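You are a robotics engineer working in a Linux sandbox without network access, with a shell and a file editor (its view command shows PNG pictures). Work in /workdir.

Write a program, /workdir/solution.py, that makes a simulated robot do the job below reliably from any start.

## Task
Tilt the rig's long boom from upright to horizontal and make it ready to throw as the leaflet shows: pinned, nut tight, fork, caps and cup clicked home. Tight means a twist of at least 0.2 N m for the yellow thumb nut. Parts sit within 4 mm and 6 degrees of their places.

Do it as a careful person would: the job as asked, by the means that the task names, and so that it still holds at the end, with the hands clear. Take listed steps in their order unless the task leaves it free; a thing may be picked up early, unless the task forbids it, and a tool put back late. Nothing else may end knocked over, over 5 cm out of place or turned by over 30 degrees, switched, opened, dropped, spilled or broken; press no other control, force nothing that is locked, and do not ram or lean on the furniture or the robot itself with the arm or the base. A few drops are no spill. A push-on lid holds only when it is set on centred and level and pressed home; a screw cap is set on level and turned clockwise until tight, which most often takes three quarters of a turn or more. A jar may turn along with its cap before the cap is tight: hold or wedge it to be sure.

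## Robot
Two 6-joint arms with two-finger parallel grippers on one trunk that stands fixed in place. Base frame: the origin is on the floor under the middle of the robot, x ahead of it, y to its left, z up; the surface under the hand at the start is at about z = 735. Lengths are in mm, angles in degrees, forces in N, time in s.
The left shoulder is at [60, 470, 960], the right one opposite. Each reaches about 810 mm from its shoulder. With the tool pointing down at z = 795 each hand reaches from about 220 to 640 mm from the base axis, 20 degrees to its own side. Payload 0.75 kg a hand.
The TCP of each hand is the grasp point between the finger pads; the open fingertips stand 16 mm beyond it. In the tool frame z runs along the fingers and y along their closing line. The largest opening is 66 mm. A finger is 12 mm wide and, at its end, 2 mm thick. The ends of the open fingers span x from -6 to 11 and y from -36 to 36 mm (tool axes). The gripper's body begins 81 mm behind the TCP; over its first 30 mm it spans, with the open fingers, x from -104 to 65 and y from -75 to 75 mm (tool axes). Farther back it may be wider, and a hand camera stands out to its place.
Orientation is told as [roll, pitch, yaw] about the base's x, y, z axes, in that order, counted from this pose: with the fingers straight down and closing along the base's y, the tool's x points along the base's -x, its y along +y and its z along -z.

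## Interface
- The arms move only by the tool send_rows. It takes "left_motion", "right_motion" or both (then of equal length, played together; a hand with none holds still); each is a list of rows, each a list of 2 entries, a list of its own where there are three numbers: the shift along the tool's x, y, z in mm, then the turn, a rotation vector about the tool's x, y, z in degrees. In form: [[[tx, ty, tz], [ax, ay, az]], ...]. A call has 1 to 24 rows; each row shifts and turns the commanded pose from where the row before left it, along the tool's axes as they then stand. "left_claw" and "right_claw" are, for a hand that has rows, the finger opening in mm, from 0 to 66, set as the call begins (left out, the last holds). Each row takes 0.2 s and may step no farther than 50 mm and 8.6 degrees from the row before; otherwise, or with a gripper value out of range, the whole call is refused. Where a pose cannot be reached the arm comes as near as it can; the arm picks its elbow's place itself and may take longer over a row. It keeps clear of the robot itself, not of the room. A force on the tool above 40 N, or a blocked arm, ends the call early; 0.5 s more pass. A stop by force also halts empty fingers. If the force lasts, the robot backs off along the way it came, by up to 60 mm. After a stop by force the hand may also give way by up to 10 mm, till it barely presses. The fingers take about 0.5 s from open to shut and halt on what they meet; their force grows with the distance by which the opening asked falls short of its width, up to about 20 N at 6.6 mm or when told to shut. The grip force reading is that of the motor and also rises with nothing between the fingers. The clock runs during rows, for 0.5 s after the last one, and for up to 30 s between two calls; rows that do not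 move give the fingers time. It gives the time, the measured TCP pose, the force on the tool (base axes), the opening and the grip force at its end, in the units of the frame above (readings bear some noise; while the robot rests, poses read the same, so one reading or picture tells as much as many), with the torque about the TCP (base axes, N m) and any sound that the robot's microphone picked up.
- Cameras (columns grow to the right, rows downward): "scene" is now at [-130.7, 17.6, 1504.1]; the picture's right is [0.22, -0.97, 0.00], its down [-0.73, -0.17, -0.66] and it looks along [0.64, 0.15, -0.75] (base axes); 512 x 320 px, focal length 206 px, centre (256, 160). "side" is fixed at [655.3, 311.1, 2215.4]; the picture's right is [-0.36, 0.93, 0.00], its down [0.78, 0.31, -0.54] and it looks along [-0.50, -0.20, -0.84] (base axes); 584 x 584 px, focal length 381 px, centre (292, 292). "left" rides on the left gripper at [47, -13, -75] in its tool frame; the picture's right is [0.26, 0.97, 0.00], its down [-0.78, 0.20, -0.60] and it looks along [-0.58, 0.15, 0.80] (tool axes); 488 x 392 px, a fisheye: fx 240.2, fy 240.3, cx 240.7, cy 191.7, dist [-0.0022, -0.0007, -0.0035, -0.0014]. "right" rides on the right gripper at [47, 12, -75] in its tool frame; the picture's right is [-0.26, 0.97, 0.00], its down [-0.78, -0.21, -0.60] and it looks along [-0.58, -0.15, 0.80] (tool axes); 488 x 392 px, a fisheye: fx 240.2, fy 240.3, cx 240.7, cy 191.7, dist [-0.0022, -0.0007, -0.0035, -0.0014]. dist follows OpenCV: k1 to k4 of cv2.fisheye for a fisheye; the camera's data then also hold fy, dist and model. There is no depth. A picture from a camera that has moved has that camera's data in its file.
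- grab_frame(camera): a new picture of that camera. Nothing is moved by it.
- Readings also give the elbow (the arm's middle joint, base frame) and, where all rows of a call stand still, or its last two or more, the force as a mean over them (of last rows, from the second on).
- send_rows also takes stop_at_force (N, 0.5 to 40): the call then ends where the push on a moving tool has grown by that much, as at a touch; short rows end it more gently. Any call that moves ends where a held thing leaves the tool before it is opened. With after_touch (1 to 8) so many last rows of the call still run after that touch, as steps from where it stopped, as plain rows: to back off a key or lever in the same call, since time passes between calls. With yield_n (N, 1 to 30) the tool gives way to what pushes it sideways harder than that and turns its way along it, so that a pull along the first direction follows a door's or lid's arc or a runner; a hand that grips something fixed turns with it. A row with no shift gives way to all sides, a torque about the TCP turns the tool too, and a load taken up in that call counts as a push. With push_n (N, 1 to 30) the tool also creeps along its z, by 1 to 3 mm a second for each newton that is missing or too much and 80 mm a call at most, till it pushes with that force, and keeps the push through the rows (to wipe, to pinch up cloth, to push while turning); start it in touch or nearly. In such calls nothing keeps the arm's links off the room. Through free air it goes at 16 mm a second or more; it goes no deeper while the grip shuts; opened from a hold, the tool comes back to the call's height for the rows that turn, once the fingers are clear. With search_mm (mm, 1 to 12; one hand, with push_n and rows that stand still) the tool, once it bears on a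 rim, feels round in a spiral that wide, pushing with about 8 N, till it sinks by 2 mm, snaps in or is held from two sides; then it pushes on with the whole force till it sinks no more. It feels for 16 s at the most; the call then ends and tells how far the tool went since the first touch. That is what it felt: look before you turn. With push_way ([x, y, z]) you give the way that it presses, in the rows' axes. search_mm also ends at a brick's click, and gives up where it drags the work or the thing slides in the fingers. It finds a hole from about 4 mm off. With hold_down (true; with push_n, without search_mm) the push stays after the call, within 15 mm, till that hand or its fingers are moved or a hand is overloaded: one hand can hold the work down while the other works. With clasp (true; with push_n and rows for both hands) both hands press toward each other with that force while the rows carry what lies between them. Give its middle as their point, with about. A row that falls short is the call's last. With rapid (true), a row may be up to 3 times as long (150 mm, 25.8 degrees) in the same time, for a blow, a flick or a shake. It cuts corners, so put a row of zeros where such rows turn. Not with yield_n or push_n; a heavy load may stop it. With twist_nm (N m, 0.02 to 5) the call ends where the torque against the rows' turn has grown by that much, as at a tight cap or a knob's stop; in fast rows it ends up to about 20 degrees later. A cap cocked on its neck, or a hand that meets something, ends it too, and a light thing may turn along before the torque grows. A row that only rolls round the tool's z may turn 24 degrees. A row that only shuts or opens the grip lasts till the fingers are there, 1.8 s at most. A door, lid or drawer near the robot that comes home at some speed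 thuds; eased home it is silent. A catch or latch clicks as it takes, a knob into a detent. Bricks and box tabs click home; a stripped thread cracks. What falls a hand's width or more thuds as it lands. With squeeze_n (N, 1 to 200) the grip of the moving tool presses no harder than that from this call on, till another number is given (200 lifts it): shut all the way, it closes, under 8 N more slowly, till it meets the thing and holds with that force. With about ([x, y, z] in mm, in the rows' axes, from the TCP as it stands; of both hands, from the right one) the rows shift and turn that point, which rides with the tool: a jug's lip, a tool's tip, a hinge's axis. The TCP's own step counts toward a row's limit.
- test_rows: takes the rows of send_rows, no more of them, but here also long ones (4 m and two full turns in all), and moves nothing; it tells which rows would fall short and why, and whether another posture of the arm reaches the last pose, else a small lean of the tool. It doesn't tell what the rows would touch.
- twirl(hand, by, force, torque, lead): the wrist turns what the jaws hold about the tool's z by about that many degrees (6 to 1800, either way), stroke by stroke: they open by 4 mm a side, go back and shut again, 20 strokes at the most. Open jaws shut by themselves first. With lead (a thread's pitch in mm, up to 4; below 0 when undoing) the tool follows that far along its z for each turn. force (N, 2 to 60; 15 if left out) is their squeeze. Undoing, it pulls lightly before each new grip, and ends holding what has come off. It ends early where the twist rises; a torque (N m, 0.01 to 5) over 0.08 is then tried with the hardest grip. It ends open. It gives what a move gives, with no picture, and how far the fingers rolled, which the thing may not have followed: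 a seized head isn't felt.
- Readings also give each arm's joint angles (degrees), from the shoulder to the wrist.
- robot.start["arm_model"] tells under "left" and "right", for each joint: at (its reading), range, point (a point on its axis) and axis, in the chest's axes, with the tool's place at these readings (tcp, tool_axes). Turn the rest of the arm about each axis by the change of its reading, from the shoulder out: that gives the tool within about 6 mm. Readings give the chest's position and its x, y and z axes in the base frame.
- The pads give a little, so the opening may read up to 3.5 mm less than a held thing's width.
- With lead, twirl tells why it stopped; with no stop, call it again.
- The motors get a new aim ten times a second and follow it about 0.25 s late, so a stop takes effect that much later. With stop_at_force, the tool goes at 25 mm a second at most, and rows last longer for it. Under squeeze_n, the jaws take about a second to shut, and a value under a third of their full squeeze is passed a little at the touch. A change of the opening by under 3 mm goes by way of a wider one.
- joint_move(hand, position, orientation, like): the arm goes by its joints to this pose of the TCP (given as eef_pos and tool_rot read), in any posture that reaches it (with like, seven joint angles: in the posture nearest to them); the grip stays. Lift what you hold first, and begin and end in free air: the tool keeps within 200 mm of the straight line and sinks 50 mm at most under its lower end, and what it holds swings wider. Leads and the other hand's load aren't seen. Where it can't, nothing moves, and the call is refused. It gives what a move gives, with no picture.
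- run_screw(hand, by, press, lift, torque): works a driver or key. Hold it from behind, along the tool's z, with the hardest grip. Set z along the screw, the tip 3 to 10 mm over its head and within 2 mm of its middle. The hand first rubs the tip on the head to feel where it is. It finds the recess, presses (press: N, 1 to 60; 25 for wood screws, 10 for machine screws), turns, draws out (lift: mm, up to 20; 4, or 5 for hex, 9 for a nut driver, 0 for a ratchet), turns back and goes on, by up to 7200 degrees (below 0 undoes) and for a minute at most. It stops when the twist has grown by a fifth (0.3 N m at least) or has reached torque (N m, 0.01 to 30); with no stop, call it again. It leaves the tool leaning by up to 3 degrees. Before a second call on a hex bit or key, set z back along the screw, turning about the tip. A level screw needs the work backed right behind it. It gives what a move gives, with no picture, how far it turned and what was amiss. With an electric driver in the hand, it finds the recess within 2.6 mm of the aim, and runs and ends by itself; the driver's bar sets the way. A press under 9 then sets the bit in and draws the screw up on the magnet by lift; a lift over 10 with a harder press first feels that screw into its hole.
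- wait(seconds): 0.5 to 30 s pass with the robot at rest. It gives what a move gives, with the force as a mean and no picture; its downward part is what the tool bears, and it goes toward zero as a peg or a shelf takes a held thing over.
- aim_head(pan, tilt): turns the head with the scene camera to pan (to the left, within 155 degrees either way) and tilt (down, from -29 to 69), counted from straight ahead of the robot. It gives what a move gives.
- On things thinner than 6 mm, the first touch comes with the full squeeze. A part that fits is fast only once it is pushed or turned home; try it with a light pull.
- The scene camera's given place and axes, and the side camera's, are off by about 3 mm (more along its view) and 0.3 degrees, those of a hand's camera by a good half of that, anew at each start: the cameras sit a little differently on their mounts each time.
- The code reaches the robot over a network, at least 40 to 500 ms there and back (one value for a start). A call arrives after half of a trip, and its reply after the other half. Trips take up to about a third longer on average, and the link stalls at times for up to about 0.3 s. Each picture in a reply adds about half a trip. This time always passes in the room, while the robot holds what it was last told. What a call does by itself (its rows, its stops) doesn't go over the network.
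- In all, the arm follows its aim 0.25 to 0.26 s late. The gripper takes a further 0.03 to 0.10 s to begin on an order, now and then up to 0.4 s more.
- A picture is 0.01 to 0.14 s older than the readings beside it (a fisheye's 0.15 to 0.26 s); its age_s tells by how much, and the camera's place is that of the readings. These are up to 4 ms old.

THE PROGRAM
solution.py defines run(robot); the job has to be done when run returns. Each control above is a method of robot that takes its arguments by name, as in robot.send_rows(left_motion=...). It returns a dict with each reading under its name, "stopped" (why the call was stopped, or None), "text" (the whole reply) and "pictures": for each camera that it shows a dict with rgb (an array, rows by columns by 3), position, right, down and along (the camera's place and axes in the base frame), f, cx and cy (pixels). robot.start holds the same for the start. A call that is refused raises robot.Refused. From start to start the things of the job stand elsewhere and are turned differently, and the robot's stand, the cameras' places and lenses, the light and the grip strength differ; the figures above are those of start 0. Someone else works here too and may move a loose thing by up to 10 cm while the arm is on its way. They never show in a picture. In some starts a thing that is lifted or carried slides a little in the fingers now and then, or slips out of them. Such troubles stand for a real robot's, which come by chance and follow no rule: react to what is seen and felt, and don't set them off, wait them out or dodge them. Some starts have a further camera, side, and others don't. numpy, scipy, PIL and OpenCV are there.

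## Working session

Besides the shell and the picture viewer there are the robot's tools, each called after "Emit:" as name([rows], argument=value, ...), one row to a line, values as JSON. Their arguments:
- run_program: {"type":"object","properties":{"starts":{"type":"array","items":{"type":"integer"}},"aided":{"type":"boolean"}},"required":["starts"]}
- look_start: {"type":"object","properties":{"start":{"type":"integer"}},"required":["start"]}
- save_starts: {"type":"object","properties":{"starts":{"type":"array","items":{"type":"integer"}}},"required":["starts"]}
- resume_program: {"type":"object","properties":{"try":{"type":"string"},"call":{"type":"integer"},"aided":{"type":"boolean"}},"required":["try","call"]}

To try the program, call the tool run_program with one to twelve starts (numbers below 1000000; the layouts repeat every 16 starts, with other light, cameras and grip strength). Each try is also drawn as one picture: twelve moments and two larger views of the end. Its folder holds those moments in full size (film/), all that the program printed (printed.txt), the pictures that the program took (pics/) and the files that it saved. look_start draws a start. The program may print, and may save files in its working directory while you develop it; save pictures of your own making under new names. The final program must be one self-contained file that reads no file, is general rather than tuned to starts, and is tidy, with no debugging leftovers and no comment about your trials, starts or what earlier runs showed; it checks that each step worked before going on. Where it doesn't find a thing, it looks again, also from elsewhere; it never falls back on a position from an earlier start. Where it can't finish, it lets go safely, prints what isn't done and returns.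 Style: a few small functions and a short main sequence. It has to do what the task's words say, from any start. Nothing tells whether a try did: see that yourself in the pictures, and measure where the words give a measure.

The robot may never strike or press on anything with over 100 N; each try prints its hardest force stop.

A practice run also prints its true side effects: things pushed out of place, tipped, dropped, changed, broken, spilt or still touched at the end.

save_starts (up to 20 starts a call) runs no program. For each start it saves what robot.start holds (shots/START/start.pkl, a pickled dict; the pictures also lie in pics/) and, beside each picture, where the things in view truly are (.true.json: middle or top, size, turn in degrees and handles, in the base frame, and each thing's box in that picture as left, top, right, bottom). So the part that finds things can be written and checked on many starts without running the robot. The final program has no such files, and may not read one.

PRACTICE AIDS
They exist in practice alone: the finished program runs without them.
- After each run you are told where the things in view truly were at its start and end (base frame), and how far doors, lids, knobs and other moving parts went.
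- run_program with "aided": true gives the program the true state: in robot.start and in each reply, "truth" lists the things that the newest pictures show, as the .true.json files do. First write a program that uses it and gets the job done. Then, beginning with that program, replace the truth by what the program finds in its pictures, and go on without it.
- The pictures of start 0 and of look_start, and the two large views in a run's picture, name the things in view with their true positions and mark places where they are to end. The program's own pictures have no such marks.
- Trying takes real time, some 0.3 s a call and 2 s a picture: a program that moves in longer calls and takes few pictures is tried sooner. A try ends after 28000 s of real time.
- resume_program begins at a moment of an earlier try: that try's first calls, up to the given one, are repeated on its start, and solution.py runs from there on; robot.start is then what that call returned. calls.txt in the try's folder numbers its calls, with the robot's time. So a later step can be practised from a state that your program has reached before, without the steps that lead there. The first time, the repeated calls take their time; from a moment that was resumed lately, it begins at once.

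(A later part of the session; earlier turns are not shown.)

```bash
cd /workdir; cat w/src/h_work.py | sed -n 1,520p
```

```text
from g_plan import *


# ---------------------------------------------------------------- handling a part

SLIDES = np.array(list(itertools.product(np.arange(-18, 19, 1.5), [0], np.arange(-18, 19, 1.5), [0], range(-24, 25, 4), [0])))


def nearest(poses, T):
    """That of the poses which is turned least from T."""
    return poses[np.einsum("nij,ij->n", poses[:, :3, :3], T[:3, :3]).argmax()]


def around(world, T, reach=90):
    """The loose parts near a pose."""
    return [part for part in world.loose() if part.pose is not None and np.linalg.norm(part.middle() - T[:3, 3]) < part.shape.size + reach]


def reach_for(world, arm, part, hold, tool, spare=20):
    """Bring the open fingers round a part, looking on the way."""
    opening = min(part.holds[1][hold] + spare, 66)
    go(world, arm, arm.angles(tool @ shift(z=-50)), opening)
    for back in (22, 8):
        if part not in look(world, arm, around(world, tool), part) and not part.fixed:
            part.lose()
            raise Trouble(f"the {part.name} is not where it was")
        before, tool = tool, nearest(part.pose @ part.twins @ part.holds[0][hold], tool)
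        if np.linalg.norm(untwist(inv(before) @ tool) / [8, 8, 8, 15, 15, 15]) > 1:
            raise Trouble(f"the {part.name} has moved")
        path = arm.line(tool @ shift(z=-back))
        if world.room(arm, arm.angles(tool), opening, [part], table=False) < -0.5:
            raise Trouble(f"there is no room round the {part.name}")
        arm.move(path)
    if not arm.glide(tool, PADS[:3, 3], tool[:3, 2], [(0, 1.2, 3)]):
        arm.relax()


def grip(arm, part, width):
    """Shut the fingers on a part."""
    arm.send([arm.command] * 5, claw=0)
    if not width - 5 < arm.opening < width + 3:
        let_go(arm, width + 12 - arm.opening)
        part.tumbled = True
        raise Trouble(f"the {part.name} is not between the fingers")


def let_go(arm, spare=12, back=45):
    """Open the fingers and draw them back."""
    arm.load = 0.0
    arm.relax()
    if arm.held:
        arm.held.pose, arm.held = arm.tool() @ arm.in_hand, None
    arm.send([arm.command] * 4, claw=np.clip(arm.opening + spare, 0, 66))
    arm.withdraw(-back * arm.tool()[:3, 2])


def square(part, in_hand, hold):
    """The part's pose in the hand once the pads have centred it and lie flat on it."""
    twin = nearest(np.linalg.inv(part.twins @ part.holds[0][hold]), in_hand)
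    x = untwist(inv(PADS) @ in_hand @ inv(twin) @ PADS)
    return PADS @ twist(x * [1, 0, 1, 0, 1, 0]) @ inv(PADS) @ twin


def slides(view, shape, T, pads):
    """Slides along the pads, best first, that lay a shape at pose T on the picture's edges. Both poses are in the camera's frame."""
    trace = Trace(view, shape, T, reach=0)
    if trace.weight.sum() < 1:
        return []
    points, way = few([trace], [inv(pads) @ T], 120)
    slid = points @ np.swapaxes(spin(1, SLIDES[:, 4]), 1, 2) + SLIDES[:, None, :3]
    scores = agreement(view, edge_maps(view, 2), slid @ pads[:3, :3].T + pads[:3, 3], way) * (1 - np.linalg.norm(SLIDES, axis=1) / 80)
    return SLIDES[peaks(scores, SLIDES / [5, 1, 5, 1, 12, 1], 7)]


def feel(arm):
    """Find in the last picture how the held part sits between the fingers, where it may have slid."""
    view, back, shape = copy.copy(arm.view), inv(arm.lens()), arm.held.shape
    view.fingers = view.fingers[:1]
    view.__dict__.pop("free", None)
    slid = lambda x, start: PADS @ twist(x) @ inv(PADS) @ start

    def fitted(start, spreads, reaches):
        T = slid(fit([(view, shape, lambda x: back @ slid(x, start), lambda x: [])], spreads, reaches=reaches)[0], start)
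        covered = view.outline(shape, view.pose @ back @ T) & view.free
        return judge(view, shape, view.pose @ back @ T, [])[2], np.sum(view.tint(shape.colour)[covered] - 0.5), T

    firm = fitted(arm.gripped, (1.2, 0.5, 1.2, 1.5, 2, 1.5), (8, 5, 3, 2))
    starts = [arm.in_hand] + [slid(x, arm.gripped) for x in slides(view, shape, back @ arm.gripped, back @ PADS)]
    others = [fitted(start, (4, 0.5, 4, 1.5, 8, 1.5), (10, 6, 3, 2)) for start in starts]
    likelier = [one for one in others if one[0] > 1.25 * firm[0] + 3 and one[1] > firm[1]]
    arm.in_hand = max(likelier, key=lambda one: one[0] + one[1] / 30, default=firm)[2]
    arm.aimed()
    return firm, others


def refit(world, arm, part, T, spreads):
    """The pose near T that a part on the rig has in the last picture, how well that bears it out, and the edges it explains."""
    view, back = arm.view, inv(arm.view.pose)
    blockers = world.blockers(view.pose, carry(T, part.shape.middle), part.shape.size, [part])
    x = fit([(view, part.shape, lambda x: back @ T @ twist(x), lambda x: blockers)], spreads, reaches=(8, 5, 3, 2))[0]
    return (T @ twist(x), *judge(view, part.shape, T @ twist(x), blockers))


def pick(world, arm, part, hold, tool):
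    reach_for(world, arm, part, hold, tool)
    grip(arm, part, part.holds[1][hold])
    arm.in_hand = arm.gripped = square(part, inv(arm.tool()) @ part.pose, hold)
    arm.held, arm.hold, arm.load, arm.stops = part, hold, part.mass, 0
    arm.move(arm.line(moved(arm.tool(), Z * 30)))


def aim(arm, T, tool):
    """The pose of the tool, near this one, that gives the held part the pose T."""
    return nearest(T @ arm.held.twins @ inv(arm.in_hand), tool)


def laying(world, arm, T, planned):
    """The tool's pose that lays the held part at pose T. One that has turned too far in the fingers is let down on its edge."""
    tool = aim(arm, T, planned)
    a, turned = arm.angles(tool), np.linalg.norm(untwist(inv(planned) @ tool)[3:])
    if np.isfinite(strain(a)) and world.room(arm, a, arm.opening + 12, [arm.held], table=turned > 12) > (3 if turned > 12 else -3):
        return tool
    return moved(planned, Z * (TABLE - carry(planned @ arm.in_hand, arm.held.shape.points)[:, 2].min()))


def set_down(world, arm, T, planned):
    """Lay the held part on the table at this pose."""
    part = arm.held
    go(world, arm, arm.angles(moved(laying(world, arm, T, planned), Z * 30)))
    look(world, arm, around(world, T))
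    feel(arm)
    tool = laying(world, arm, T, planned)
    arm.move(arm.line(moved(tool, Z * 22)))
    arm.move(arm.line(moved(tool, Z * 8)))
    arm.glide(tool, PADS[:3, 3], -Z, [(-2, 3, 3)])
    let_go(arm)
    part.pose, part.tumbled = T, part.pose[2, 2] < 0.9
    if part not in look(world, arm, [part], part):
        part.lose(tumbled=True)


def put_aside(world, arm):
    """Set the held part down on a handy spot."""
    part, plans = arm.held, []
    for T in itertools.islice(bare_spots(world, part, [arm]), 300):
        site = Site(world, arm, part, T, spare=12)
        cost = common_hold(part, [site], extra=np.where(np.arange(len(site.costs)) == arm.hold, 0, np.inf))[1]
        if cost < np.inf:
            plans.append((cost, site))
        if len(plans) == 8:
            break
    if not plans:
        raise Trouble(f"there is no place for the {part.name}")
    site = min(plans, key=lambda plan: plan[0])[1]
    set_down(world, arm, site.pose, site.tool(arm.hold))


def pass_on(world, part, plan):
    _, hold, start, goal = plan
    pick(world, start.arm, part, hold, start.tool(hold))
    set_down(world, start.arm, goal.pose, goal.tool(hold))


def find(world, part):
    survey(world, [part], part.last)
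    if part.pose is not None:
        survey(world, [part], merit=0.45, looks=2)
    if part.pose is None:
        raise Trouble(f"the {part.name} is not to be seen")


def fetch(world, part):
    """Take a part in a hold that serves at its seat, by way of the table where need be. Returns the arm and the tool's pose there."""
    for moves in range(4):
        find(world, part)
        seats = seat_sites(world, part)
        cost, hold, start, goal = direct(part, part.pose, seats)
        plan = relay(world, part, seats) if cost > 2.5 + moves else (np.inf,)
        if hold is not None and cost < plan[0] + 1:
            pick(world, start.arm, part, hold, start.tool(hold))
            return start.arm, goal.tool(hold)
        if plan[0] < np.inf:
            pass_on(world, part, plan)
        else:
            make_room(world, part)
    raise Trouble(f"there is no way to hold the {part.name}")


def make_room(world, part):
    """Move away the loose part that is most in this one's way. Where only the rig is, make do with a crooked hold."""
    def cost_without(others):
        without = copy.copy(world)
        without.things = [thing for thing in world.things if thing not in others]
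        return min(common_hold(part, [Site(without, arm, part, part.pose)])[1] for arm in world.arms)

    def rank(other):
        return min(cost_without([other]), 20) + (np.linalg.norm(other.middle() - part.middle()) - other.shape.size) / 30

    others = [other for other in around(world, part.pose, 200) if other is not part]
    for other in sorted(others, key=rank) if cost_without(others) < np.inf else ():
        plan = relay(world, other, seat_sites(world.foreseen(other), other), [part])
        if plan[0] < np.inf:
            return pass_on(world, other, plan)
    if part.holds[2].max() >= ASKEW:
        raise Trouble(f"the {part.name} is out of reach")
    part.allow_askew()


# ---------------------------------------------------------------- fitting a part to the rig

def sight_boom(world, arm):
    """Find in the last picture how far the boom is tilted. If it has swung up though pinned, fork and pin are out of place."""
    back = inv(arm.view.pose)

    def explained(tilt):
        local = back @ world.boom_at(tilt)
        trace = Trace(arm.view, world.boom.shape, local, [(thing.shape, back @ thing.pose, 0) for thing in (world.rig, world.parts[0])], 2)
        return (trace.share(local) - 0.3) * trace.weight.sum()

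    tilt = max(np.arange(0, 60, 0.5), key=explained)
    if abs(tilt - world.tilt) > 1.5 and explained(tilt) > max(explained(world.tilt), 0) + 8:
        for part in world.parts[:2] if world.parts[1].fixed and tilt > 20 else ():
            part.lose(tumbled=True)
        world.set_boom(tilt)


def check_boom(world):
    sight_boom(world, inspect(world, carry(world.rig.pose, world.rig.shape.points[::12] * [1, 1, 0] + 100 * Z), world.arms))


def sight_extension(world, arm):
    """Find in the last picture how the extension lies within its play on the boom."""
    extension = world.parts[2]
    seat = world.seat(extension)[0]
    seen = refit(world, arm, extension, seat, (0.7, 0.7, 1.5, 2, 1, 1.5))[0]
    level = seat @ turn(Z * untwist(inv(seat) @ seen)[5])
    extension.pose = moved(level, (carry(seen, PEG + 8 * Z) - carry(level, PEG + 8 * Z)) * [1, 1, 0])


def line_up(world, arm, tool):
    """Hold the part just before its seat, true to the way in and with the joints set going that way. Returns the tool's pose at home."""
    part = arm.held
    for tried in range(4):
        look(world, arm)
        feel(arm)
        if part.name == "cup":
            sight_extension(world, arm)
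        if part.name == "pin":
            sight_boom(world, arm)
            if world.tilt > 1.5:
                raise Trouble("the boom is not down")
        seat, way, length = world.seat(part)
        tool = aim(arm, seat, tool)
        if min(world.room(arm, arm.angles(moved(tool, -way * back)), arm.opening, [part], table=False) for back in (0, length + 22)) < -0.5:
            raise Trouble(f"the {part.name} has slid too far in the fingers")
        miss = arm.miss(tool, carry(arm.in_hand, part.nose))
        if tried and np.linalg.norm(untwist(inv(arm.tool()) @ tool)[3:]) < 1.3 + 0.3 * tried and np.linalg.norm(np.cross(miss, way)) < 2 + tried:
            break
        arm.move(arm.line(moved(tool, -way * (length + 22))))
        arm.move(arm.line(moved(tool, -way * (length + 10))))
    return tool


def lead_in(world, arm, tool):
    """Slide the lined-up part into its seat till it is home, or all but its click. Returns whether it got there."""
    part, snaps, (_, way, length) = arm.held, arm.snaps, world.seat(arm.held)
    nose = carry(arm.in_hand, part.nose)
    if part.name == "ball":
        arm.glide(tool, nose, way, [(2.5, 1, 2)], 4)
        return arm.miss(tool, nose) @ way < 8
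    if part.name == "cup":
        arm.glide(tool, nose, way, [(length + 1.5, 0.45, 3), (length - 1.5, 0.6, 1.5)], 6, length - 2)
        if arm.snaps > snaps or (arm.miss(tool, nose) @ way < length + 1 and arm.press(way)):
            return True
        arm.relax()
        return arm.miss(tool, nose) @ way < length / 2
    if arm.glide(tool, nose, way, [(length + 1.5, 0.45, 3), (length - 3.5, 0.6, 1.5)], 7, length - 2):
        miss, short = arm.miss(tool, nose), 2 if part.name in CLICKING else 0.8
        if arm.snaps > snaps or arm.glide(moved(tool, way * (miss @ way) - miss), nose, way, [(short, 3, 4)], 10 if part.name == "extension" else 7):
            return True
    if part.name in ("fork", "disc") and not arm.seek(way):
        return arm.snaps > snaps
    return arm.miss(tool, nose) @ way < (2.8 if part.name == "pin" else 3.7)


def insert(world, arm, tool):
    """Bring the held part home in its seat. Where it meets the rim, draw back, look again and aim a little aside."""
    part, snaps, pops, (_, way, length) = arm.held, arm.snaps, arm.pops, world.seat(arm.held)
    for tried in range(9):
        aside = between(Z, way)[:3, :3] @ spin(2, 137.5 * tried) @ X * 0.55 * np.sqrt(tried)
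        tool = line_up(world, arm, tool)
        with contextlib.suppress(Trouble):
            if lead_in(world, arm, moved(tool, aside)):
                if part.name in ("fork", "cap") and arm.snaps == snaps:
                    arm.press(way)
                return
        if arm.snaps > snaps or arm.lost_hold():
            return
        arm.withdraw(-way * (length + 16 - arm.miss(tool, carry(arm.in_hand, part.nose)) @ way))
        arm.anchor()
        if arm.pops > pops or (part.name == "pin" and world.tilt > 0.9):
            break
    raise Trouble(f"the {part.name} does not go in")


def check(world, arm, part, least):
    """Look whether a part sits at its seat."""
    look(world, arm)
    _, quality, shown, _ = refit(world, arm, part, part.pose, (0.7, 0.7, 1, 2, 1, 1))
    if quality < least and shown > 0.3:
        part.lose(tumbled=True)
        raise Trouble(f"the {part.name} is not on the rig")


def grip_on_rig(world, arm, part, width):
    try:
        grip(arm, part, width)
    except Trouble:
        if part in world.parts:
            check(world, arm, part, 0.4)
        raise


@contextlib.contextmanager
def holding(world, part, arms, lift=0.0):
    """For a while, one of these arms has something on the rig between its fingers, which have room to go down by lift."""
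    sites = [Site(world, arm, part, part.pose, -lift * Z, 16) for arm in arms]
    hold, _, site = min(((*common_hold(part, [site], 20, leanings(part)), site) for site in sites), key=lambda plan: plan[1])
    if hold is None:
        raise Trouble(f"the {part.name} on the rig is out of reach")
    reach_for(world, site.arm, part, hold, site.tool(hold), 16)
    grip_on_rig(world, site.arm, part, part.holds[1][hold])
    try:
        yield site.arm
    finally:
        let_go(site.arm, 16)


@contextlib.contextmanager
def staying(arm):
    """For a while, this arm stays where it is, and the other keeps clear of it."""
    arm.body.pose = arm.tool()
    try:
        yield
    finally:
        arm.body.pose = None


@contextlib.contextmanager
def clamped(world, arm):
    """For a while, the other arm clamps the inner cap to the boom: a push at the extension's far end would prise it off."""
    helper, clamp = world.arms[arm.sign < 0], joint()
    clamp.pose = world.boom.pose @ shift(0, -148, 12)
    arm.body.pose = arm.tool()
    try:
        with holding(world, clamp, [helper]):
            arm.body.pose = None
            helper.relax()
            with staying(helper):
                yield
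    finally:
        with staying(arm):
            park(world, helper)


def steadied(world, arm, part):
    return clamped(world, arm) if part.name == "cup" else contextlib.nullcontext()


# ---------------------------------------------------------------- the leaflet's steps

def mount(world, part):
    """Fetch a part and fit it. Its click, or else a look, tells that it is home."""
    arm, tool = fetch(world, part)
    snaps, (seat, way, length) = arm.snaps, world.seat(part)
    go(world, arm, arm.angles(moved(aim(arm, seat, tool), -way * (length + 20))))
    with steadied(world, arm, part):
        insert(world, arm, tool)
        lost = arm.lost_hold()
        arm.held, part.pose, part.fixed = None, world.seat(part)[0], True
        let_go(arm)
    if part.name in ("cap", "cup") or part is world.parts[8]:
        world.set_boom(PLAY[part.name == "disc"])
    if arm.snaps == snaps:
        check(world, arm, part, 0.6 if lost else 0.2)
    elif part.name == "cap":
        look(world, arm)
        sight_extension(world, arm)


def pinch(world, cap):
    """Squeeze a cap onto its peg from above and below, so that nothing bends; the boom's play takes up the rest."""
    spot = joint()
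    spot.pose = world.boom_at(np.mean(PLAY)) @ inv(world.boom.pose) @ cap.pose @ shift(z=-4)
    with holding(world, spot, world.arms) as arm:
        arm.call("wait", seconds=1)


def press_cup(world, cup):
    arm = seat_sites(world, cup)[0].arm
    park(world, arm)
    with clamped(world, arm), holding(world, cup, [arm], 5):
        arm.press(-Z)


def press_fork(world, fork):
    with holding(world, fork, world.arms, 3) as arm:
        arm.press(-Z)


def click_home(world):
    """Press the parts on the rig that should click, in turn, till no click is missing or each has had its turns."""
    fork, _, _, *caps, cup = world.parts[:6]
    if any(arm.pops for arm in world.arms):
        check_boom(world)
    for part in [*caps, cup, *caps, fork] * 2:
        if part.fixed and world.unsnapped() > 0:
            {"cap": pinch, "cup": press_cup, "fork": press_fork}[part.name](world, part)
    world.silent += max(world.unsnapped(), 0)


def lower_boom(world):
    boom, plans = world.boom, []
    for arm in world.arms:
        sites = [Site(world, arm, boom, world.boom_at(tilt), 0 * Z) for tilt in np.linspace(world.tilt, 0, 4)]
        plans.append((*common_hold(boom, sites, 30), arm))
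    hold, _, arm = min(plans, key=lambda plan: plan[1])
    if hold is None:
        raise Trouble("the boom is out of reach")
    reach_for(world, arm, boom, hold, boom.pose @ boom.holds[0][hold])
    grip(arm, boom, boom.holds[1][hold])
    held, tilts = inv(boom.pose) @ arm.tool(), np.linspace(world.tilt, 0, 21)
    with contextlib.suppress(Trouble):
        for stretch in np.split(tilts[1:], 4):
            arm.follow([arm.angles(world.boom_at(tilt) @ held) for tilt in stretch], 10)
        arm.glide(moved(world.boom_at(0) @ held, -3 * Z), PADS[:3, 3], -Z, [(0, 3, 2)])
    world.set_boom(min(tilts, key=lambda tilt: np.linalg.norm(arm.miss(world.boom_at(tilt) @ held, PADS[:3, 3]))))
    let_go(arm, 18)
    check_boom(world)


def astride(arm, nut):
    """The tool's pose for turning the nut: on its axis, clear of the discs, with the wrist wound right back."""
    T = nut.pose @ shift(z=22.5) @ turn(X * 180)
    return arm.tool(np.r_[arm.angles(T)[:5], -150]) @ shift(x=-2)


def tighten(world):
    """Turn the nut down its thread, stroke by stroke, till in a fresh grip it resists with more than the twist asked for."""
    nut = world.parts[9]
    seat, way, _ = world.seat(nut)
    nut.pose = moved(seat, way * THREAD)
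    arm = min(world.arms, key=lambda arm: strain(arm.angles(astride(arm, nut))))
    for _ in range(12):
        go(world, arm, arm.angles(moved(astride(arm, nut), -way * 27)), 42)
        look(world, arm)
        tool = astride(arm, nut)
        for back in (16, 7):
            arm.move(arm.line(moved(tool, -way * back)))
        arm.glide(tool, PADS[:3, 3], way, [(0, 1.2, 3)])
        grip_on_rig(world, arm, nut, 25)
        with contextlib.suppress(Trouble):
            arm.glide(moved(arm.tool(), 1.5 * way), PADS[:3, 3], way, [(0, 3, 1.5)], 3.5)
            world.tight = arm.wring() > 0.26
            if not world.tight:
                arm.stroke()
                arm.glide(moved(arm.tool(), way * (arm.miss(tool, PADS[:3, 3]) @ way)), PADS[:3, 3], way, [(0.5, 3, 2)], 4)
        arm.send([arm.command] * 4, claw=42)
        arm.withdraw(-25 * way)
        if world.tight:
            return
    raise Trouble("the nut does not get tight")


def bring_forward(world, part):
    """Move a part to the front if the lowered boom would put it out of reach."""
    find(world, part)
    later = world.foreseen(part)
    seats = seat_sites(later, part)
    cost = direct(part, part.pose, seats)[0]
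    if cost > 3:
        now, cost = relay(world, part, seats), min(cost - 1, relay(later, part, seats)[0])
        if now[0] + 1 < cost:
            pass_on(world, part, now)
        elif cost == np.inf:
            make_room(world, part)
            raise Trouble(f"the {part.name} was hemmed in")


def unfinished(world):
    """What is still to do, in the leaflet's order: a name, the step and its arguments."""
    steps = [(not part.fixed, f"fit the {part.name}", mount, part) for part in world.parts]
    steps.insert(1, (world.tilt > 0.9 and not world.parts[1].fixed, "lower the boom", lower_boom))
    steps.insert(-1, (not world.tight, "tighten the nut", tighten))
    steps.insert(0, (world.unsnapped() > 0, "click every part home", click_home))
    return [tuple(step) for undone, *step in steps if undone]


def empty_hands(world):
    """Set down what a hand holds, or let go of it where it has slipped away or is stuck."""
    for arm in world.arms:
        if arm.held and (arm.lost_hold() or arm.stops > 2):
            part = arm.held
            let_go(arm)
            part.lose(tumbled=True)
        elif arm.held:
            put_aside(world, arm)


def attempt(world, step, *things):
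    """Try a step, beginning with empty hands. Returns whether it went without a mishap."""
    try:
        empty_hands(world)
        step(world, *things)
    except (Trouble, ValueError, cv2.error) as trouble:
        print(f"Mishap: {trouble}.")
        return False
    return True
```

```bash
cd /workdir; cat w/src/h_work.py | sed -n 520,545p; cat w/src/e_world.py; cat w/src/g_plan.py
```

```text
def stand_back(world):
    for arm in world.arms:
        park(world, arm)


def run(robot):
    try:
        world = begin(robot)
    except Trouble as trouble:
        print(f"Nothing is done: {trouble}.")
        return
    for part in world.parts[1:]:
        any(attempt(world, bring_forward, part) for _ in range(7))
    tries = collections.Counter()
    while (steps := unfinished(world)) and tries[steps[0]] < 10:
        tries[steps[0]] += 1
        attempt(world, *steps[0][1:])
    any(attempt(world, stand_back) for _ in range(3))
    print("Not done: " + ", ".join(name for name, *_ in steps) + "." if steps else "The boom is ready to throw.")
    if world.silent:
        print(f"Clicks not heard, though the parts were pressed home again: {world.silent}.")
from d_arm import *


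# ---------------------------------------------------------------- what stands on the table

CLEAR = 0.15  # the merit of a clear sighting
CLICKING = ("fork", "cap", "cup")
PLAY = (-0.15, 1.05)  # the tilts between which the pinned boom can swing
PEG = (0, -135.5, 10.1)  # the foot of the cup's peg on the extension
THREAD = 6.5  # how far the nut screws down


class World:
    """The rig, its surroundings and the parts, as far as they have been found."""

    def __init__(self, arms):
        self.rig, self.boom = Thing("rig", rig_shape()), boom()
        self.holder, self.leaflet = Thing("holder", holder_shape()), Thing("leaflet", leaflet_shape())
        self.stand = Thing("stand", Shape().box((120, 185), (-700, 700), (760, 835), drawn=False))
        self.stand.pose = SAME
        self.parts = kit()
        self.things = self.parts + [self.boom, self.rig, self.holder, self.leaflet, self.stand] + [arm.body for arm in arms]
        self.arms, self.rng = arms, np.random.default_rng(0)
        self.tilt, self.zone, self.range, self.tight, self.silent = 55.0, None, 590.0, False, 0

    def set_boom(self, tilt):
        tilt = np.clip(tilt, *PLAY) if self.parts[1].fixed else tilt
        for part in self.parts[2:]:
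            if part.fixed:
                part.pose = self.boom_at(tilt) @ inv(self.boom.pose) @ part.pose
        self.tilt, self.boom.pose = tilt, self.boom_at(tilt)

    def boom_at(self, tilt):
        return self.rig.pose @ shift(z=100) @ turn(X * -tilt)

    def seat(self, part):
        """A part's pose on the rig, the way it goes in, and how far it goes from first touch to home."""
        fork, _, extension, _, _, cup = self.parts[:6]
        k = sum(other.fixed for other in self.parts if other.name == part.name and other is not part)
        host, place, length = {
            "fork": (self.rig, (0, -100, 11), 11), "pin": (fork, (-26.4, 0, 100.4), 40), "extension": (self.boom, (0, -148, 5.9), 18.4),
            "cap": (self.boom, (0, -148 - 36 * k, 16), 8.3), "cup": (extension, PEG, 7.9), "ball": (cup, (0, 0, 40.6), 10),
            "disc": (self.boom, (0, 65, 9 + 11.9 * k), 48.2 - 11.9 * k), "nut": (self.boom, (0, 65, 44.7 + THREAD), 12.5 - THREAD)}[part.name]
        return host.pose @ pose(place), host.pose[:3, :3] @ (X if part.name == "pin" else -Z), length

    def foreseen(self, part):
        """The world as it will be when this part's turn comes."""
        later, earlier = copy.copy(self), self.parts[:self.parts.index(part)]
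        later.things = [copy.copy(thing) if thing is self.boom or thing in earlier else thing for thing in self.things]
        *later.parts, later.boom = later.things[:len(self.parts) + 1]
        later.set_boom(0)
        for other in later.parts[:len(earlier)]:
            if not other.fixed:
                other.pose, other.fixed = later.seat(other)[0], True
        return later

    def known(self, but=()):
        held = [arm.held for arm in self.arms]
        return [thing for thing in self.things if thing.pose is not None and thing not in but and thing not in held]

    def sure(self, but=()):
        return [thing for thing in self.known(but) if thing.fixed or thing.merit > 0.02]

    def taken(self, part, T):
        """Whether another part of its kind is at this pose already."""
        return any(other.name == part.name and np.linalg.norm(other.middle() - carry(T, part.shape.middle)) < part.shape.size
                   for other in self.known([part]))

    def loose(self):
        return [part for part in self.parts if not part.fixed and all(part is not arm.held for arm in self.arms)]

    def unsnapped(self):
        """How many of the parts on the rig that click home have not been heard to, or have been heard to pop out."""
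        heard = sum(arm.snaps - arm.pops for arm in self.arms)
        return sum(part.fixed and part.name in CLICKING for part in self.parts) - heard - self.silent

    def ceiling(self):
        """How high the table counts: as high as the fork while that has not been seen clearly."""
        return TABLE + max([0] + [100 for part in self.loose() if part.name == "fork" and part.merit < CLEAR])

    def blockers(self, camera, point, size, but=()):
        """The things that may hide what lies within size of a point, with their poses in the camera's frame."""
        eye, back = camera[:3, 3], inv(camera)
        sight = np.linspace(eye, point, 30)
        spare = size + np.linalg.norm(point - eye) / 58
        return [(thing.shape, back @ thing.pose, -0.3) for thing in self.sure(but)
                if thing.shape.gap(carry(inv(thing.pose), sight)).min() < spare]

    def gap(self, shape, T, but=(), enough=25.0, table=True):
        """How far a shape at pose T is from the table and the things on it."""
        least, middle = min(enough, (shape.points @ T[2, :3]).min() + T[2, 3] - TABLE if table else enough), carry(T, shape.middle)
        for thing in self.known(but):
            if np.linalg.norm(thing.middle() - middle) < shape.size + thing.shape.size + least:
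                least = min(least, apart(shape, thing.shape, inv(T) @ thing.pose, max(least, 0)))
        return least

    def room(self, arm, a, opening, but=(), enough=25.0, table=True):
        """How far the arm at this posture, with what it holds, is from everything else."""
        T, joints, hand = arm.tool(a), chain(arm.shoulder, a)[1], hand_shape(arm.sign, round(opening))
        least = self.gap(hand, T, but, enough, False)
        if table:
            least = min(least, (hand.points @ T[2, :3]).min() + T[2, 3] - self.ceiling())
        if arm.held and arm.held not in but:
            least = self.gap(arm.held.shape, T @ arm.in_hand, but, least, table)
        fore = np.linspace(joints[2], joints[3], 10)
        tall = [thing.shape.gap(carry(inv(thing.pose), fore)).min() - 38 for thing in self.known(but) if thing.shape.size > 100]
        return min([least] + tall)

    def ground(self, point):
        """The height of what bears a thing at this place."""
        on = [thing.shape.gap(carry(inv(thing.pose), [[*point[:2], TABLE + 4]]))[0] < 0
              for thing in (self.rig, self.holder) if thing.pose is not None]
        return TABLE + 8 * any(on)

    def in_zone(self, points, margin=0.0):
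        """Which points lie over the working part of the table."""
        return (points[..., :2] @ self.zone[:, :2].T + self.zone[:, 2]).max(axis=-1) < -margin


def clear(world, arm, path, opening, margin, grace):
    """Whether the arm keeps this margin along a path; for some stations near its ends, what the ends leave."""
    ends = [min(margin, world.room(arm, a, opening) - 2) for a in (path[0], path[-1])]
    stations = []
    for a, b in zip(path, path[1:]):
        stations += list(np.linspace(a, b, int(np.abs(b - a) @ [9, 9, 7, 3, 4, 2] / 16) + 2)[1:])
    for k in np.random.default_rng(0).permutation(len(stations)):
        need = min(margin, ends[0] + 2 * max(k - grace, 0), ends[1] + 2 * max(len(stations) - 1 - k - grace, 0))
        if world.room(arm, stations[k], opening, enough=need + 1) < need:
            return False
    return True


def route(world, arm, goal, opening):
    """Postures that lead to the goal through free air."""
    rng, start = np.random.default_rng(1), arm.a
    raised = [[a] + [arm.angles(moved(T, d)) for d in (Z * 50, Z * 110, Z * 180, (-70, 0, 50), (-110, 0, 130), -50 * T[:3, 2])]
              for a, T in ((start, arm.tool()), (goal, arm.tool(goal)))]
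    paths = [[start, a, b, goal] for a in raised[0] for b in raised[1]]
    for _ in range(150):
        a, b = (ends[rng.integers(7)] for ends in raised)
        paths.append([start, a, a + (b - a) * rng.random(6) + rng.normal(size=6) * [12, 14, 14, 15, 15, 15] - [0, 15, 0, 0, 0, 0], b, goal])
    paths = [np.array(path) for path in paths if np.all(np.isfinite(strain(np.array([a for a in path if a is not start]))))]
    paths.sort(key=lambda path: np.sum(np.linalg.norm(np.diff(path, axis=0) * [2, 2, 2, 1, 1, 0.7], axis=1)))
    for (margin, grace), path in itertools.product(((24, 0), (24, 7), (12, 7), (5, 12)), paths):
        path = path[np.r_[True, np.abs(np.diff(path, axis=0)).max(axis=1) > 0]]
        if len(path) > 1 and clear(world, arm, path, opening, margin, grace):
            return path[1:]
    raise Trouble(f"no free way for the {arm.side} arm")
from f_see import *


# ---------------------------------------------------------------- choosing how to hold a part

class Site:
    """The postures in which an arm can hold a part at a pose, by hold and twin, and what each costs.

    The part leaves or comes by the shift out; the open hand goes along its fingers. The camera should show the marks.
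    """

    def __init__(self, world, arm, part, T, out=Z * 30, spare=20, marks=None):
        self.world, self.arm, self.part, self.pose, self.out, self.marks = world, arm, part, T, out, marks
        self.openings = np.minimum(part.holds[1] + spare, 66)
        self.tools = T @ part.twins @ part.holds[0][:, None]
        self.postures = arm.angles(self.tools)
        self.costs = np.where(T[2, 3] - self.extent(-Z) > TABLE + 1.2, strain(self.postures), np.inf)
        self.checked = np.zeros(self.costs.shape, bool)

    def extent(self, way):
        """How far the hand stands out this way from the part."""
        corners = hand_shape(self.arm.sign, round(self.openings.max())).points
        return (way @ self.tools[..., :3, :3] @ corners[ConvexHull(corners).vertices].T).max(axis=-1) + (self.tools - self.pose)[..., :3, 3] @ way

    def confirm(self, hold):
        """Whether the cheapest posture for this hold has been checked for room already; if not, it is now."""
        k = hold, self.costs[hold].argmin()
        if self.checked[k]:
            return True
        T, cost = self.tools[k], 0.0
        for tool, wanted in ((T, 7), (moved(T, self.out), 7), (moved(T, self.out / 2), 7), (T @ shift(z=-20), 7), (T @ shift(z=-45), 12)):
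            a = self.arm.angles(tool)
            room = self.world.room(self.arm, a, self.openings[hold], [self.part], 13, table=False) if np.isfinite(strain(a)) else -1
            cost = max(cost, (max(wanted - room, 0) / 4) ** 2 + 0.3 * strain(a)) if room > 0.8 else np.inf
            if cost == np.inf:
                break
        if self.marks is not None and cost < np.inf:
            cost += max(1.5 - 5 * outlook(self.world, self.arm, self.arm.angles(moved(T, self.out)), self.marks).mean(), 0)
        self.costs[k] += cost
        self.checked[k] = True
        return False

    def tool(self, hold):
        return self.tools[hold, self.costs[hold].argmin()]


def common_hold(part, sites, worst=12.0, extra=0.0):
    """The cheapest hold that serves at all these sites, and its cost."""
    while True:
        costs = part.holds[2] + extra + sum(site.costs.min(axis=1) for site in sites)
        hold = costs.argmin()
        if costs[hold] > worst:
            return None, np.inf
        if all(site.confirm(hold) for site in sites):
            return hold, costs[hold]


def seat_sites(world, part):
    """A part's seat for either arm. The cup's hand has to leave room for the other, which clamps the extension."""
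    (seat, way, length), marks = world.seat(part), carry(world.rig.pose, world.rig.shape.points[::25])
    sites, inward = [Site(world, arm, part, seat, -way * (length + 24), 10, marks) for arm in world.arms], world.rig.pose[:3, 1]
    if part.name == "cup":
        sites = [min(sites, key=lambda site: site.arm.shoulder @ inward)]
        sites[0].costs += np.maximum(sites[0].extent(inward) - 80, 0) / 15
    return sites


def leanings(part):
    """The cost of each hold at the seat: the camera should see the pin's shaft and look down at the rest."""
    tools, barred = part.holds[0], np.where(part.holds[2] < ASKEW, 0, np.inf)
    sight = unit(part.nose - (tools @ (47, 0, -75, 1))[:, :3])
    if part.name == "pin":
        return barred + 20 * np.maximum(sight[:, 0] - 0.86, 0) + np.maximum(0.7 - sight[:, 0], 0)
    aslant, leaning = 1 - sight[:, 2] ** 2, 1 + tools[:, 2, 2]
    return barred + aslant * (0.6 if part.name in ("fork", "ball") else 2) + leaning * (3 if part.name in ("disc", "nut") else 1)


def direct(part, T, seats, worst=12.0):
    """The best way to take a part from pose T to one of its seat's sites: the cost, the hold and the two sites."""
    plans = []
    for seat in seats:
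        start = Site(seat.world, seat.arm, part, T)
        hold, cost = common_hold(part, (start, seat), worst, leanings(part))
        plans.append((cost, hold, start, seat))
        worst = min(worst, cost)
    return min(plans, key=lambda plan: plan[0])


def bare_spots(world, part, arms, shunned=()):
    """Poses on bare table, before the rig or beyond it and well away from the shunned parts, at which these arms might set a part down."""
    points = table_grid(15).reshape(-1, 3)
    x, y, _ = carry(inv(world.rig.pose), points).T
    near = np.any([np.linalg.norm(points - arm.shoulder, axis=1) < 710 for arm in arms], axis=0)
    points = points[near & world.in_zone(points, 55) & (x < np.where(y < -340, 20, -80)) & (y > -510) & (points[:, 1] < 330)]
    rests = part.rests + part.rests[:1] * 4 + [max(part.rests, key=lambda rest: rest[2, :3] @ part.pose[2, :3])] * 3
    for gap, point in itertools.product((25, 25, 16, 10, 10, 10), world.rng.permutation(points)):
        T = turn(Z * world.rng.uniform(0, 360)) @ rests[world.rng.integers(len(rests))]
        T = moved(T, point - carry(T, part.shape.middle) * [1, 1, 0])
        if all(np.linalg.norm(other.middle() - point) > 200 for other in shunned) and world.in_zone(carry(T, part.shape.points), 25).all():
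            if world.gap(part.shape, T, [part], 30, table=False) >= gap:
                yield T


def relay(world, part, seats, shunned=()):
    """The best way to set a part down where a hand can take it on to its seat: the cost in all, the hold and the two sites."""
    starts, best = [Site(world, arm, part, part.pose) for arm in world.arms], (np.inf, None, None, None)
    starts = [start for start in starts if common_hold(part, [start])[1] < np.inf]
    for tried, T in enumerate(bare_spots(world, part, [start.arm for start in starts], shunned)):
        if tried >= (50 if best[0] < 20 else 600):
            break
        for start in starts:
            goal = Site(world, start.arm, part, T, spare=12)
            hold, cost = common_hold(part, (start, goal), min(best[0], 12))
            if hold is not None:
                cost += min(direct(part, T, seats, min(best[0] - cost, 12))[0], 20) + (T[2, 2] < 0.9)
                best = min(best, (cost, hold, start, goal), key=lambda plan: plan[0])
    return best
```

```bash
cd /workdir; cat w/src/b_models.py; cat /tmp/e.py; cat /tmp/st.py; cat /tmp/cup.py; ls runs | tail -30; nproc
```

```text
from a_geom import *


# ---------------------------------------------------------------- the kit and the hands
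# The rig's frame lies on the table under the pivot, and the boom's at the pivot; the long arm points along -y.
# A colour is (log red / green, log blue / green) in a picture balanced on the table's wood.

WOOD, BLACK, GREY, WHITE = (0.18, -0.29), (0.06, -0.1), (0.04, -0.07), (0.04, -0.11)
PINK, YELLOW = (0.46, 0.16), (0.2, -0.95)
GLARE = {PINK: (0.2, 0.02), YELLOW: (0.12, -0.45)}  # how a glossy face looks where it mirrors the light
SAME = np.eye(4)
SPECK = Shape().box((-2, 2), (-2, 2), (-2, 2), drawn=False)
PAD = 4.2  # the middle of the finger pads, along the tool's x
PADS = shift(PAD, 0, 11)
ASKEW = 3  # the cost of a crooked hold, which serves only to get a part out of a corner


def rig_shape():
    s = Shape().box((-41.8, 41.8), (-184.9, 75), (0, 8), 0.5, corner=2)
    s.holes([(x, 50 - 10 * k, 8) for x in (-34, 34) for k in range(22)], Z, 2.35)
    for x, y in itertools.product((-30, 30), (65, -175)):
        s.circle(np.array([x, y, 9.5]), Z, 3.65, 0.5)
    s.box((-16.3, 16.3), (-112.3, -87.7), (7, 22), 1)
    for g in (-1, 1):
        s.line((g * 8.3, -104.3, 22), (g * 8.3, -95.7, 22), Z, -g * X, mark=1)
        s.line((-7.3, -100 + g * 5.3, 22), (7.3, -100 + g * 5.3, 22), Z, -g * Y, mark=1)
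    for g in (-1, 1):
        s.box((g * 13.9, g * 22.1), (-6.2, 6.2), (7, 114), 0.8, corner=5)
        s.box((g * 13, g * 22), (-55, 55), (8, 21), drawn=False)
        for h in (-1, 1):
            foot, top = np.array([0, h * 40, 13.1]), np.array([0, h * 6, 71.5])
            s.box((g * 22, g * 30.1), (-4.9, 4.9), (-5, 72.6), 0.8, moved(between(Z, top - foot), foot), corner=5)
    return s.rod((-13, 0, 100), (13, 0, 100), 10, drawn=False)


def boom_shape():
    s = Shape().box((-8, 8), (-192.8, 82), (-5.9, 5.9), 0.8, corner=3)
    for g in (-1, 1):
        s.holes([(g * 8, 10 * k - 0.4, 0) for k in range(-18, 8)], g * X, 2.4)
    for y in (-148, -184):
        s.rod((0, y, 5.9), (0, y, 24.3), 2.75, (None, 0.5))
    return s.rod((0, 65, 5.9), (0, 65, 9), 12).rod((0, 65, 9), (0, 65, 57.2), 3.75, (None, 0.3))


def holder_shape():
    s = Shape().box((-29, 29), (-72, 69), (0, 8), 0.5).box((-16, 16), (-53, -29), (8, 23), 0.8)
    return s.rod((0, 32, 8), (0, 32, 12), 17, (None, 0.3)).holes([(0, 32, 12)], Z, 14)


def leaflet_shape():
    s = Shape().hull([(x, y, z) for x, z in ((0, 0), (132, 267), (193, 0)) for y in (-210, 210)])
    foot, top, front = np.array([0, 210, 1]), np.array([66, 210, 133]), unit((-2, 0, 1))
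    for g in (-1, 1):
        s.line(foot * [1, g, 1], top * [1, g, 1], front, unit(g * Y - 3 * front))
    return s.line(foot * [1, -1, 1], foot, front, unit(-Z - 3 * front))


def fork_shape():
    s = Shape((-0.38, -0.16)).box((-7.7, 7.7), (-4.8, 4.8), (0, 11.5), 0.5).box((-9, 9), (-9.05, 9.05), (10.6, 83.9), 0.8)
    for g in (-1, 1):
        s.holes([(g * 9, 0, 19.7 + 10 * k) for k in range(5)], g * X, 2.35)
    for g in (-1, 1):
        s.box((g * 9.1, g * 16.4), (-9.05, 9.05), (69.8, 111), 1.2)
        s.holes([(g * 16.4, 0, 100.4)], g * X, 3.1).holes([(g * 9.1, 0, 100.4)], -g * X, 3.1)
    return s


def pin_shape():
    s = Shape((0.76, -0.2)).box((-10, 10), (-9, 9), (-9, 9), 3)
    return s.rod((10, 0, 0), (47.3, 0, 0), 2.85, (None, None)).ball((47.3, 0, 0), 2.85)


def extension_shape():
    s = Shape(WHITE).box((-8.8, 8.8), (-148, 9.3), (0, 10.1), 0.6, corner=4)
    for z, normal in ((10.1, Z), (0, -Z)):
        s.holes([(0, 0, z), (0, -36, z)], normal, 3.25).holes([(0, -51.2 - 10 * k, z) for k in range(8)], normal, 2.55)
    return s.rod((0, -135.5, 10.1), (0, -135.5, 18), 2.9, (None, 0.5))


def round_shape(colour, radius, height, bevel, bore=None):
    s = Shape(colour).rod((0, 0, 0), (0, 0, height), radius, bevel)
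    return s.holes([(0, 0, height)], Z, bore) if bore else s


def finger_edges(opening):
    """The fingers' sharp edges in the tool's frame."""
    s = Shape().hull(np.vstack([np.eye(3), -np.ones(3)]) - 300 * Z)
    far, near, tip = np.array([-1.2, -0.1, 16.4]), np.array([8.2, 3.2, 16.4]), np.array([10, 0, 16.4])
    lines = [(far, (-27.4, 7.2, -56), 0.03, 0.85, (-0.1, -1, 0.1), (-1, 0, 0.35)),
             (near, (18.8, 25.6, -36), 0.03, 0.8, (1, 0, 0.16), (0, 1, 0.4)), (far, tip, 0.1, 0.9, -Y, Z)]
    for g, (a, b, begin, end, one, other) in itertools.product((-1, 1), lines):
        mirror = np.array([1, g, 1])
        s.line(*((a + (b - a) * t + Y * opening / 2) * mirror for t in (begin, end)), unit(one) * mirror, unit(other) * mirror)
    return s


def add_fingers(s, opening):
    blade = [(x, y, 16) for x in (-1, 10) for y in (0, 2.5)] + [(19, 5, -36), (19, 25.6, -36)]
    blade += [(x, y, -56) for x in (-27.4, 19) for y in (7.2, 25.6)]
    root = [(x, y, z) for x, z in ((18, -36), (25, -43), (28, -50), (27, -58), (22, -81), (-26, -81), (-27, -56)) for y in (6.5, 25.6)]
    for g, corners in itertools.product((-1, 1), (blade, root)):
        s.hull((corners + Y * opening / 2) * [1, g, 1])
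    return s


@functools.lru_cache(None)
def finger_shape(opening):
    """What the hand hides from its own camera."""
    return add_fingers(Shape(), opening).box((-60, -30), (-300, 300), (-111, -54), drawn=False)


@functools.lru_cache(None)
def hand_shape(sign, opening):
    s = add_fingers(Shape(), opening)
    for box in (((-24, 26), (-75, 75), (-111, -78)), ((-105, -20), (-25, 25), (-136, -98)),
                ((20, 66), (0, 26 * sign), (-100, -70)), ((-32, 32), (-32, 32), (-225, -111))):
        s.box(*box, drawn=False)
    return s


class Thing:
    """Something on the table. A part also has ways to rest, turns that leave it alike, and places to grip it.

    A grip is a point, the closing line, the width there and a cost. The nose is the point that enters its seat first,
    and the pitch is the step from one hole of a row to the next.
    """

    def __init__(self, name, shape, rests=(SAME,), twins=(SAME,), grips=(), mass=0.02, nose=(0, 0, 0), pitch=(0, 0, 0)):
        self.name, self.shape, self.mass, self.nose, self.pitch = name, shape, mass, np.array(nose, float), pitch
        self.twins, self.grips, self.round = np.array(twins), grips, len(twins) > 4
        self.rests = [moved(T, -Z * carry(T, shape.points)[:, 2].min()) for T in rests]
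        self.pose, self.fixed, self.merit, self.last, self.tumbled = None, shape.colour is None, 0.0, None, False

    def middle(self):
        return carry(self.pose, self.shape.middle)

    def odds(self, T):
        """How likely it is to rest this way. A round part stays upright till it has tumbled."""
        if T[2, 2] > 0.9:
            return 1.0
        upright = self.pose is not None and self.pose[2, 2] > 0.9 and self.merit > 0.3
        return 0.87 if not self.round else 0.4 if not self.tumbled else 0.6 if upright else 0.87

    def lose(self, tumbled=False):
        """Keep only where it was last."""
        self.tumbled |= tumbled
        if self.pose is not None:
            self.last, self.pose, self.fixed, self.merit = self.middle(), None, False, 0.0

    def holds(self):
        """Every way to hold it: the tool's poses in its frame, the widths and the costs."""
        found = []
        for (point, line, width, cost), a, (depth, shallow) in itertools.product(
                self.grips, range(0, 360, 15), ((11, 0), (7, 0.1), (4.5, 0.3), (3, 0.9))):
            T = pose(point) @ between(Y, line) @ turn(Y * a) @ shift(-PAD, 0, depth - 16)
            if min(apart(hand_shape(sign, round(width) + 4), self.shape, inv(T), 2) for sign in (-1, 1)) > 0.5:
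                found.append((T, width, cost + shallow))
        return [np.array(column) for column in zip(*found)]

    def allow_askew(self):
        """Add holds that are shallow, off the middle and turned, as far as the fingertips still close on it."""
        rng, found = np.random.default_rng(0), list(zip(*self.holds))
        for T, width, cost in found * (3 if self.round else 16):
            T = T @ PADS @ twist(rng.uniform((0, -6, -6, -20, 0, -20), (0, 6, 0, 20, 0, 20)) * rng.integers(2, size=6)) @ inv(PADS)
            if self.shape.gap(carry(T, [(PAD, 0, 14)]))[0] < -1:
                found.append((T, width + 2, cost + ASKEW))
        self.holds = [np.array(column) for column in zip(*found)]


def boom():
    return Thing("boom", boom_shape(), grips=[((0, -y, 0), g * line, width, (170 - y) / 200) for y in (60, 130, 166) for g in (-1, 1)
                                              for line, width in ((X, 16), (Z, 11.8))])


def joint():
    """The boom with the extension and a cap on it, as something to pinch from below and above."""
    return Thing("joint", SPECK, twins=[turn(Y * a) for a in (0, -10, 10)], grips=[((-3, 0, 0), g * Z, 36, 0) for g in (-1, 1)])


def kit():
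    """The loose parts, in the leaflet's order."""
    spun = [turn(Z * a) for a in range(0, 360, 15)]
    side, over = turn(X * 90), turn(X * 180)
    fork = Thing("fork", fork_shape(), (SAME, side, turn(Y * 82.8)), (SAME, turn(Z * 180)), mass=0.04, pitch=10 * Z, grips=[
        ((0, 0, 77), Y, 18, 0), ((0, 0, 55), Y, 18, 0), ((0, 0, 52), X, 18, 0), ((0, 0, 80), X, 33, 0.1), ((0, 0, 101), X, 33, 0.5)])
    pin = Thing("pin", pin_shape(), (SAME, turn(Y * -90)), [turn(X * a) for a in range(0, 360, 90)], [((-1, 0, 0), Y, 18, 0)], nose=(50, 0, 0))
    extension = Thing("extension", extension_shape(), (SAME, turn(Y * 90), turn(Y * -90), turn(X * -3.1) @ turn(Y * 180)),
                      nose=(0, -18, 0), pitch=10 * Y,
                      grips=[((0, y, z), g * X, 17.6, cost) for y, cost in ((-18, 0.8), (-45, 0), (-70, 0.3), (-100, 1.5))
                             for z in (6, 8) for g in (-1, 1)])
    cap = round_shape(BLACK, 7.4, 14, (0.3, 1.7))
    caps = [Thing("cap", cap, (SAME, side), spun, [((0, 0, 8), Y, 15, 0)]) for _ in range(2)]
    cup = round_shape(PINK, 23, 24, (0.5, 0.5), 20).holes([(0, 0, 9.8)], Z, 3.35)
    cup = Thing("cup", cup, (SAME, over, side), spun, [((0, 0, 14), Y, 46, 0)])
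    disc = round_shape(GREY, 25, 11.9, (0.7, 0.7), 4.75)
    discs = [Thing("disc", disc, (SAME,), spun, [((0, 0, 7), Y, 50, 0), ((0, 0, 8.5), Y, 50, 0.6)], 0.15) for _ in range(3)]
    nut = round_shape(YELLOW, 12.5, 15, (0.8, 0.8), 6.15).holes([(0, 0, 14.1)], Z, 4.2)
    nut = Thing("nut", nut, (SAME, side), spun, [((0, 0, 9), Y, 25, 0)])
    ball = Thing("ball", Shape((0.6, -0.74)).ball((0, 0, 0), 26), (SAME,), spun, [((0, 0, 0), Y, 52, 0)])
    return [fork, pin, extension, *caps, cup, *discs, nut, ball]
import re
def sub(f,a,b,n=1):
    p=f'/workdir/w/src/{f}.py'; s=open(p).read(); assert s.count(a)>=1,(f,a); assert n==0 or s.count(a)==n,(f,a,s.count(a)); open(p,'w').write(s.replace(a,b))
def redef(f,name,text,indent=''):
    p=f'/workdir/w/src/{f}.py'; s=open(p).read()
    m=re.search(rf'^{indent}def {name}\(.*?(?=^{indent}(?:def |@|class |# ---)|^\S|\Z)' if indent else rf'^def {name}\(.*?(?=^(?:def |@|class |# ---|[A-Z_]+ = )|\Z)',s,re.S|re.M); assert m,(f,name)
    open(p,'w').write(s[:m.start()]+(text.strip('\n')+('\n\n' if indent else '\n\n\n') if text else '')+s[m.end():])
import sys; sys.path[:0]=['/workdir/w','/workdir/w/src']
import pickle,numpy as np,os
np.set_printoptions(suppress=True,linewidth=200,precision=1)
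from h_work import *
run,s,pat,n0,n1=os.environ['A'].split(',')
L=pickle.load(open(f'/workdir/runs/{int(run):03d}_start{s}/log.pkl','rb'))
j=[i for i in range(len(L)) if pat in L[i][2].get('text','')][0]
for i in range(j-int(n0),j+int(n1)):
    c,k,r=L[i][:3]
    sd='right' if 'right_motion' in k else 'left'
    if 'left_eef_pos' not in r or c=='wait': continue
    R=Rotation.from_euler('xyz',r[sd+'_tool_rot'],degrees=True).as_matrix()@DOWN
    d=R@np.sum([x[0] for x in k.get(sd+'_motion',[[[0,0,0]]])],axis=0)
    print(i,sd[0],len(k.get(sd+'_motion',[])),k.get(sd+'_claw',''),d,np.array(r[sd+'_eef_pos']),r[sd+'_wrist_force'],r[sd+'_wrist_torque'],r[sd+'_joint angles'][-1],r[sd+'_opening'],'<<<'*(i==j))
import re,glob,sys,numpy as np
for f in sorted(glob.glob('/workdir/runs/%s_start*/trace.txt'%sys.argv[1])):
    part=None; out=[]; 
    for l in open(f):
        l=re.sub(r'\s+',' ',l)
        if l.startswith('#####'): part=' '.join(l.split()[1:])
        if part!='mount cup': continue
        if l.startswith('pick'): hold=l.split('] [')[0].split()[-2]
        if l.startswith(' feel'): fe=re.search(r'\[([^]]*)\]',l).group(1).split()
        if l.startswith(' refit extension'): ex=re.search(r'\[([^]]*)\]',l).group(1).split()
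        if l.startswith(' press from'): p=re.findall(r'\[([^]]*)\]',l); out=[]
        if l.startswith(' s ['): q=re.findall(r'\[([^]]*)\]',l); out.append('%s/%s'%(q[0].split()[2],q[1].split()[2])); lat=q[0].split()[:2]
        if l.startswith(' pressed'): print(f.split('/')[-2].replace('start',''),hold,'j',','.join(p[2].replace('.','').split()),'m',','.join(p[0].split()),'|',' '.join(out[:8]),'lat',','.join(lat),l.split()[1][0])
032_start86
032_start87
032_start88
032_start92
032_start93
032_start94
033_start100
033_start101
033_start105
033_start109
033_start86
033_start92
033_start93
033_start95
033_start96
033_start97
033_start98
033_start99
034_start102
034_start103
034_start104
034_start106
034_start107
034_start108
034_start109
034_start110
034_start114
034_start38
034_start93
034_start98
2
```

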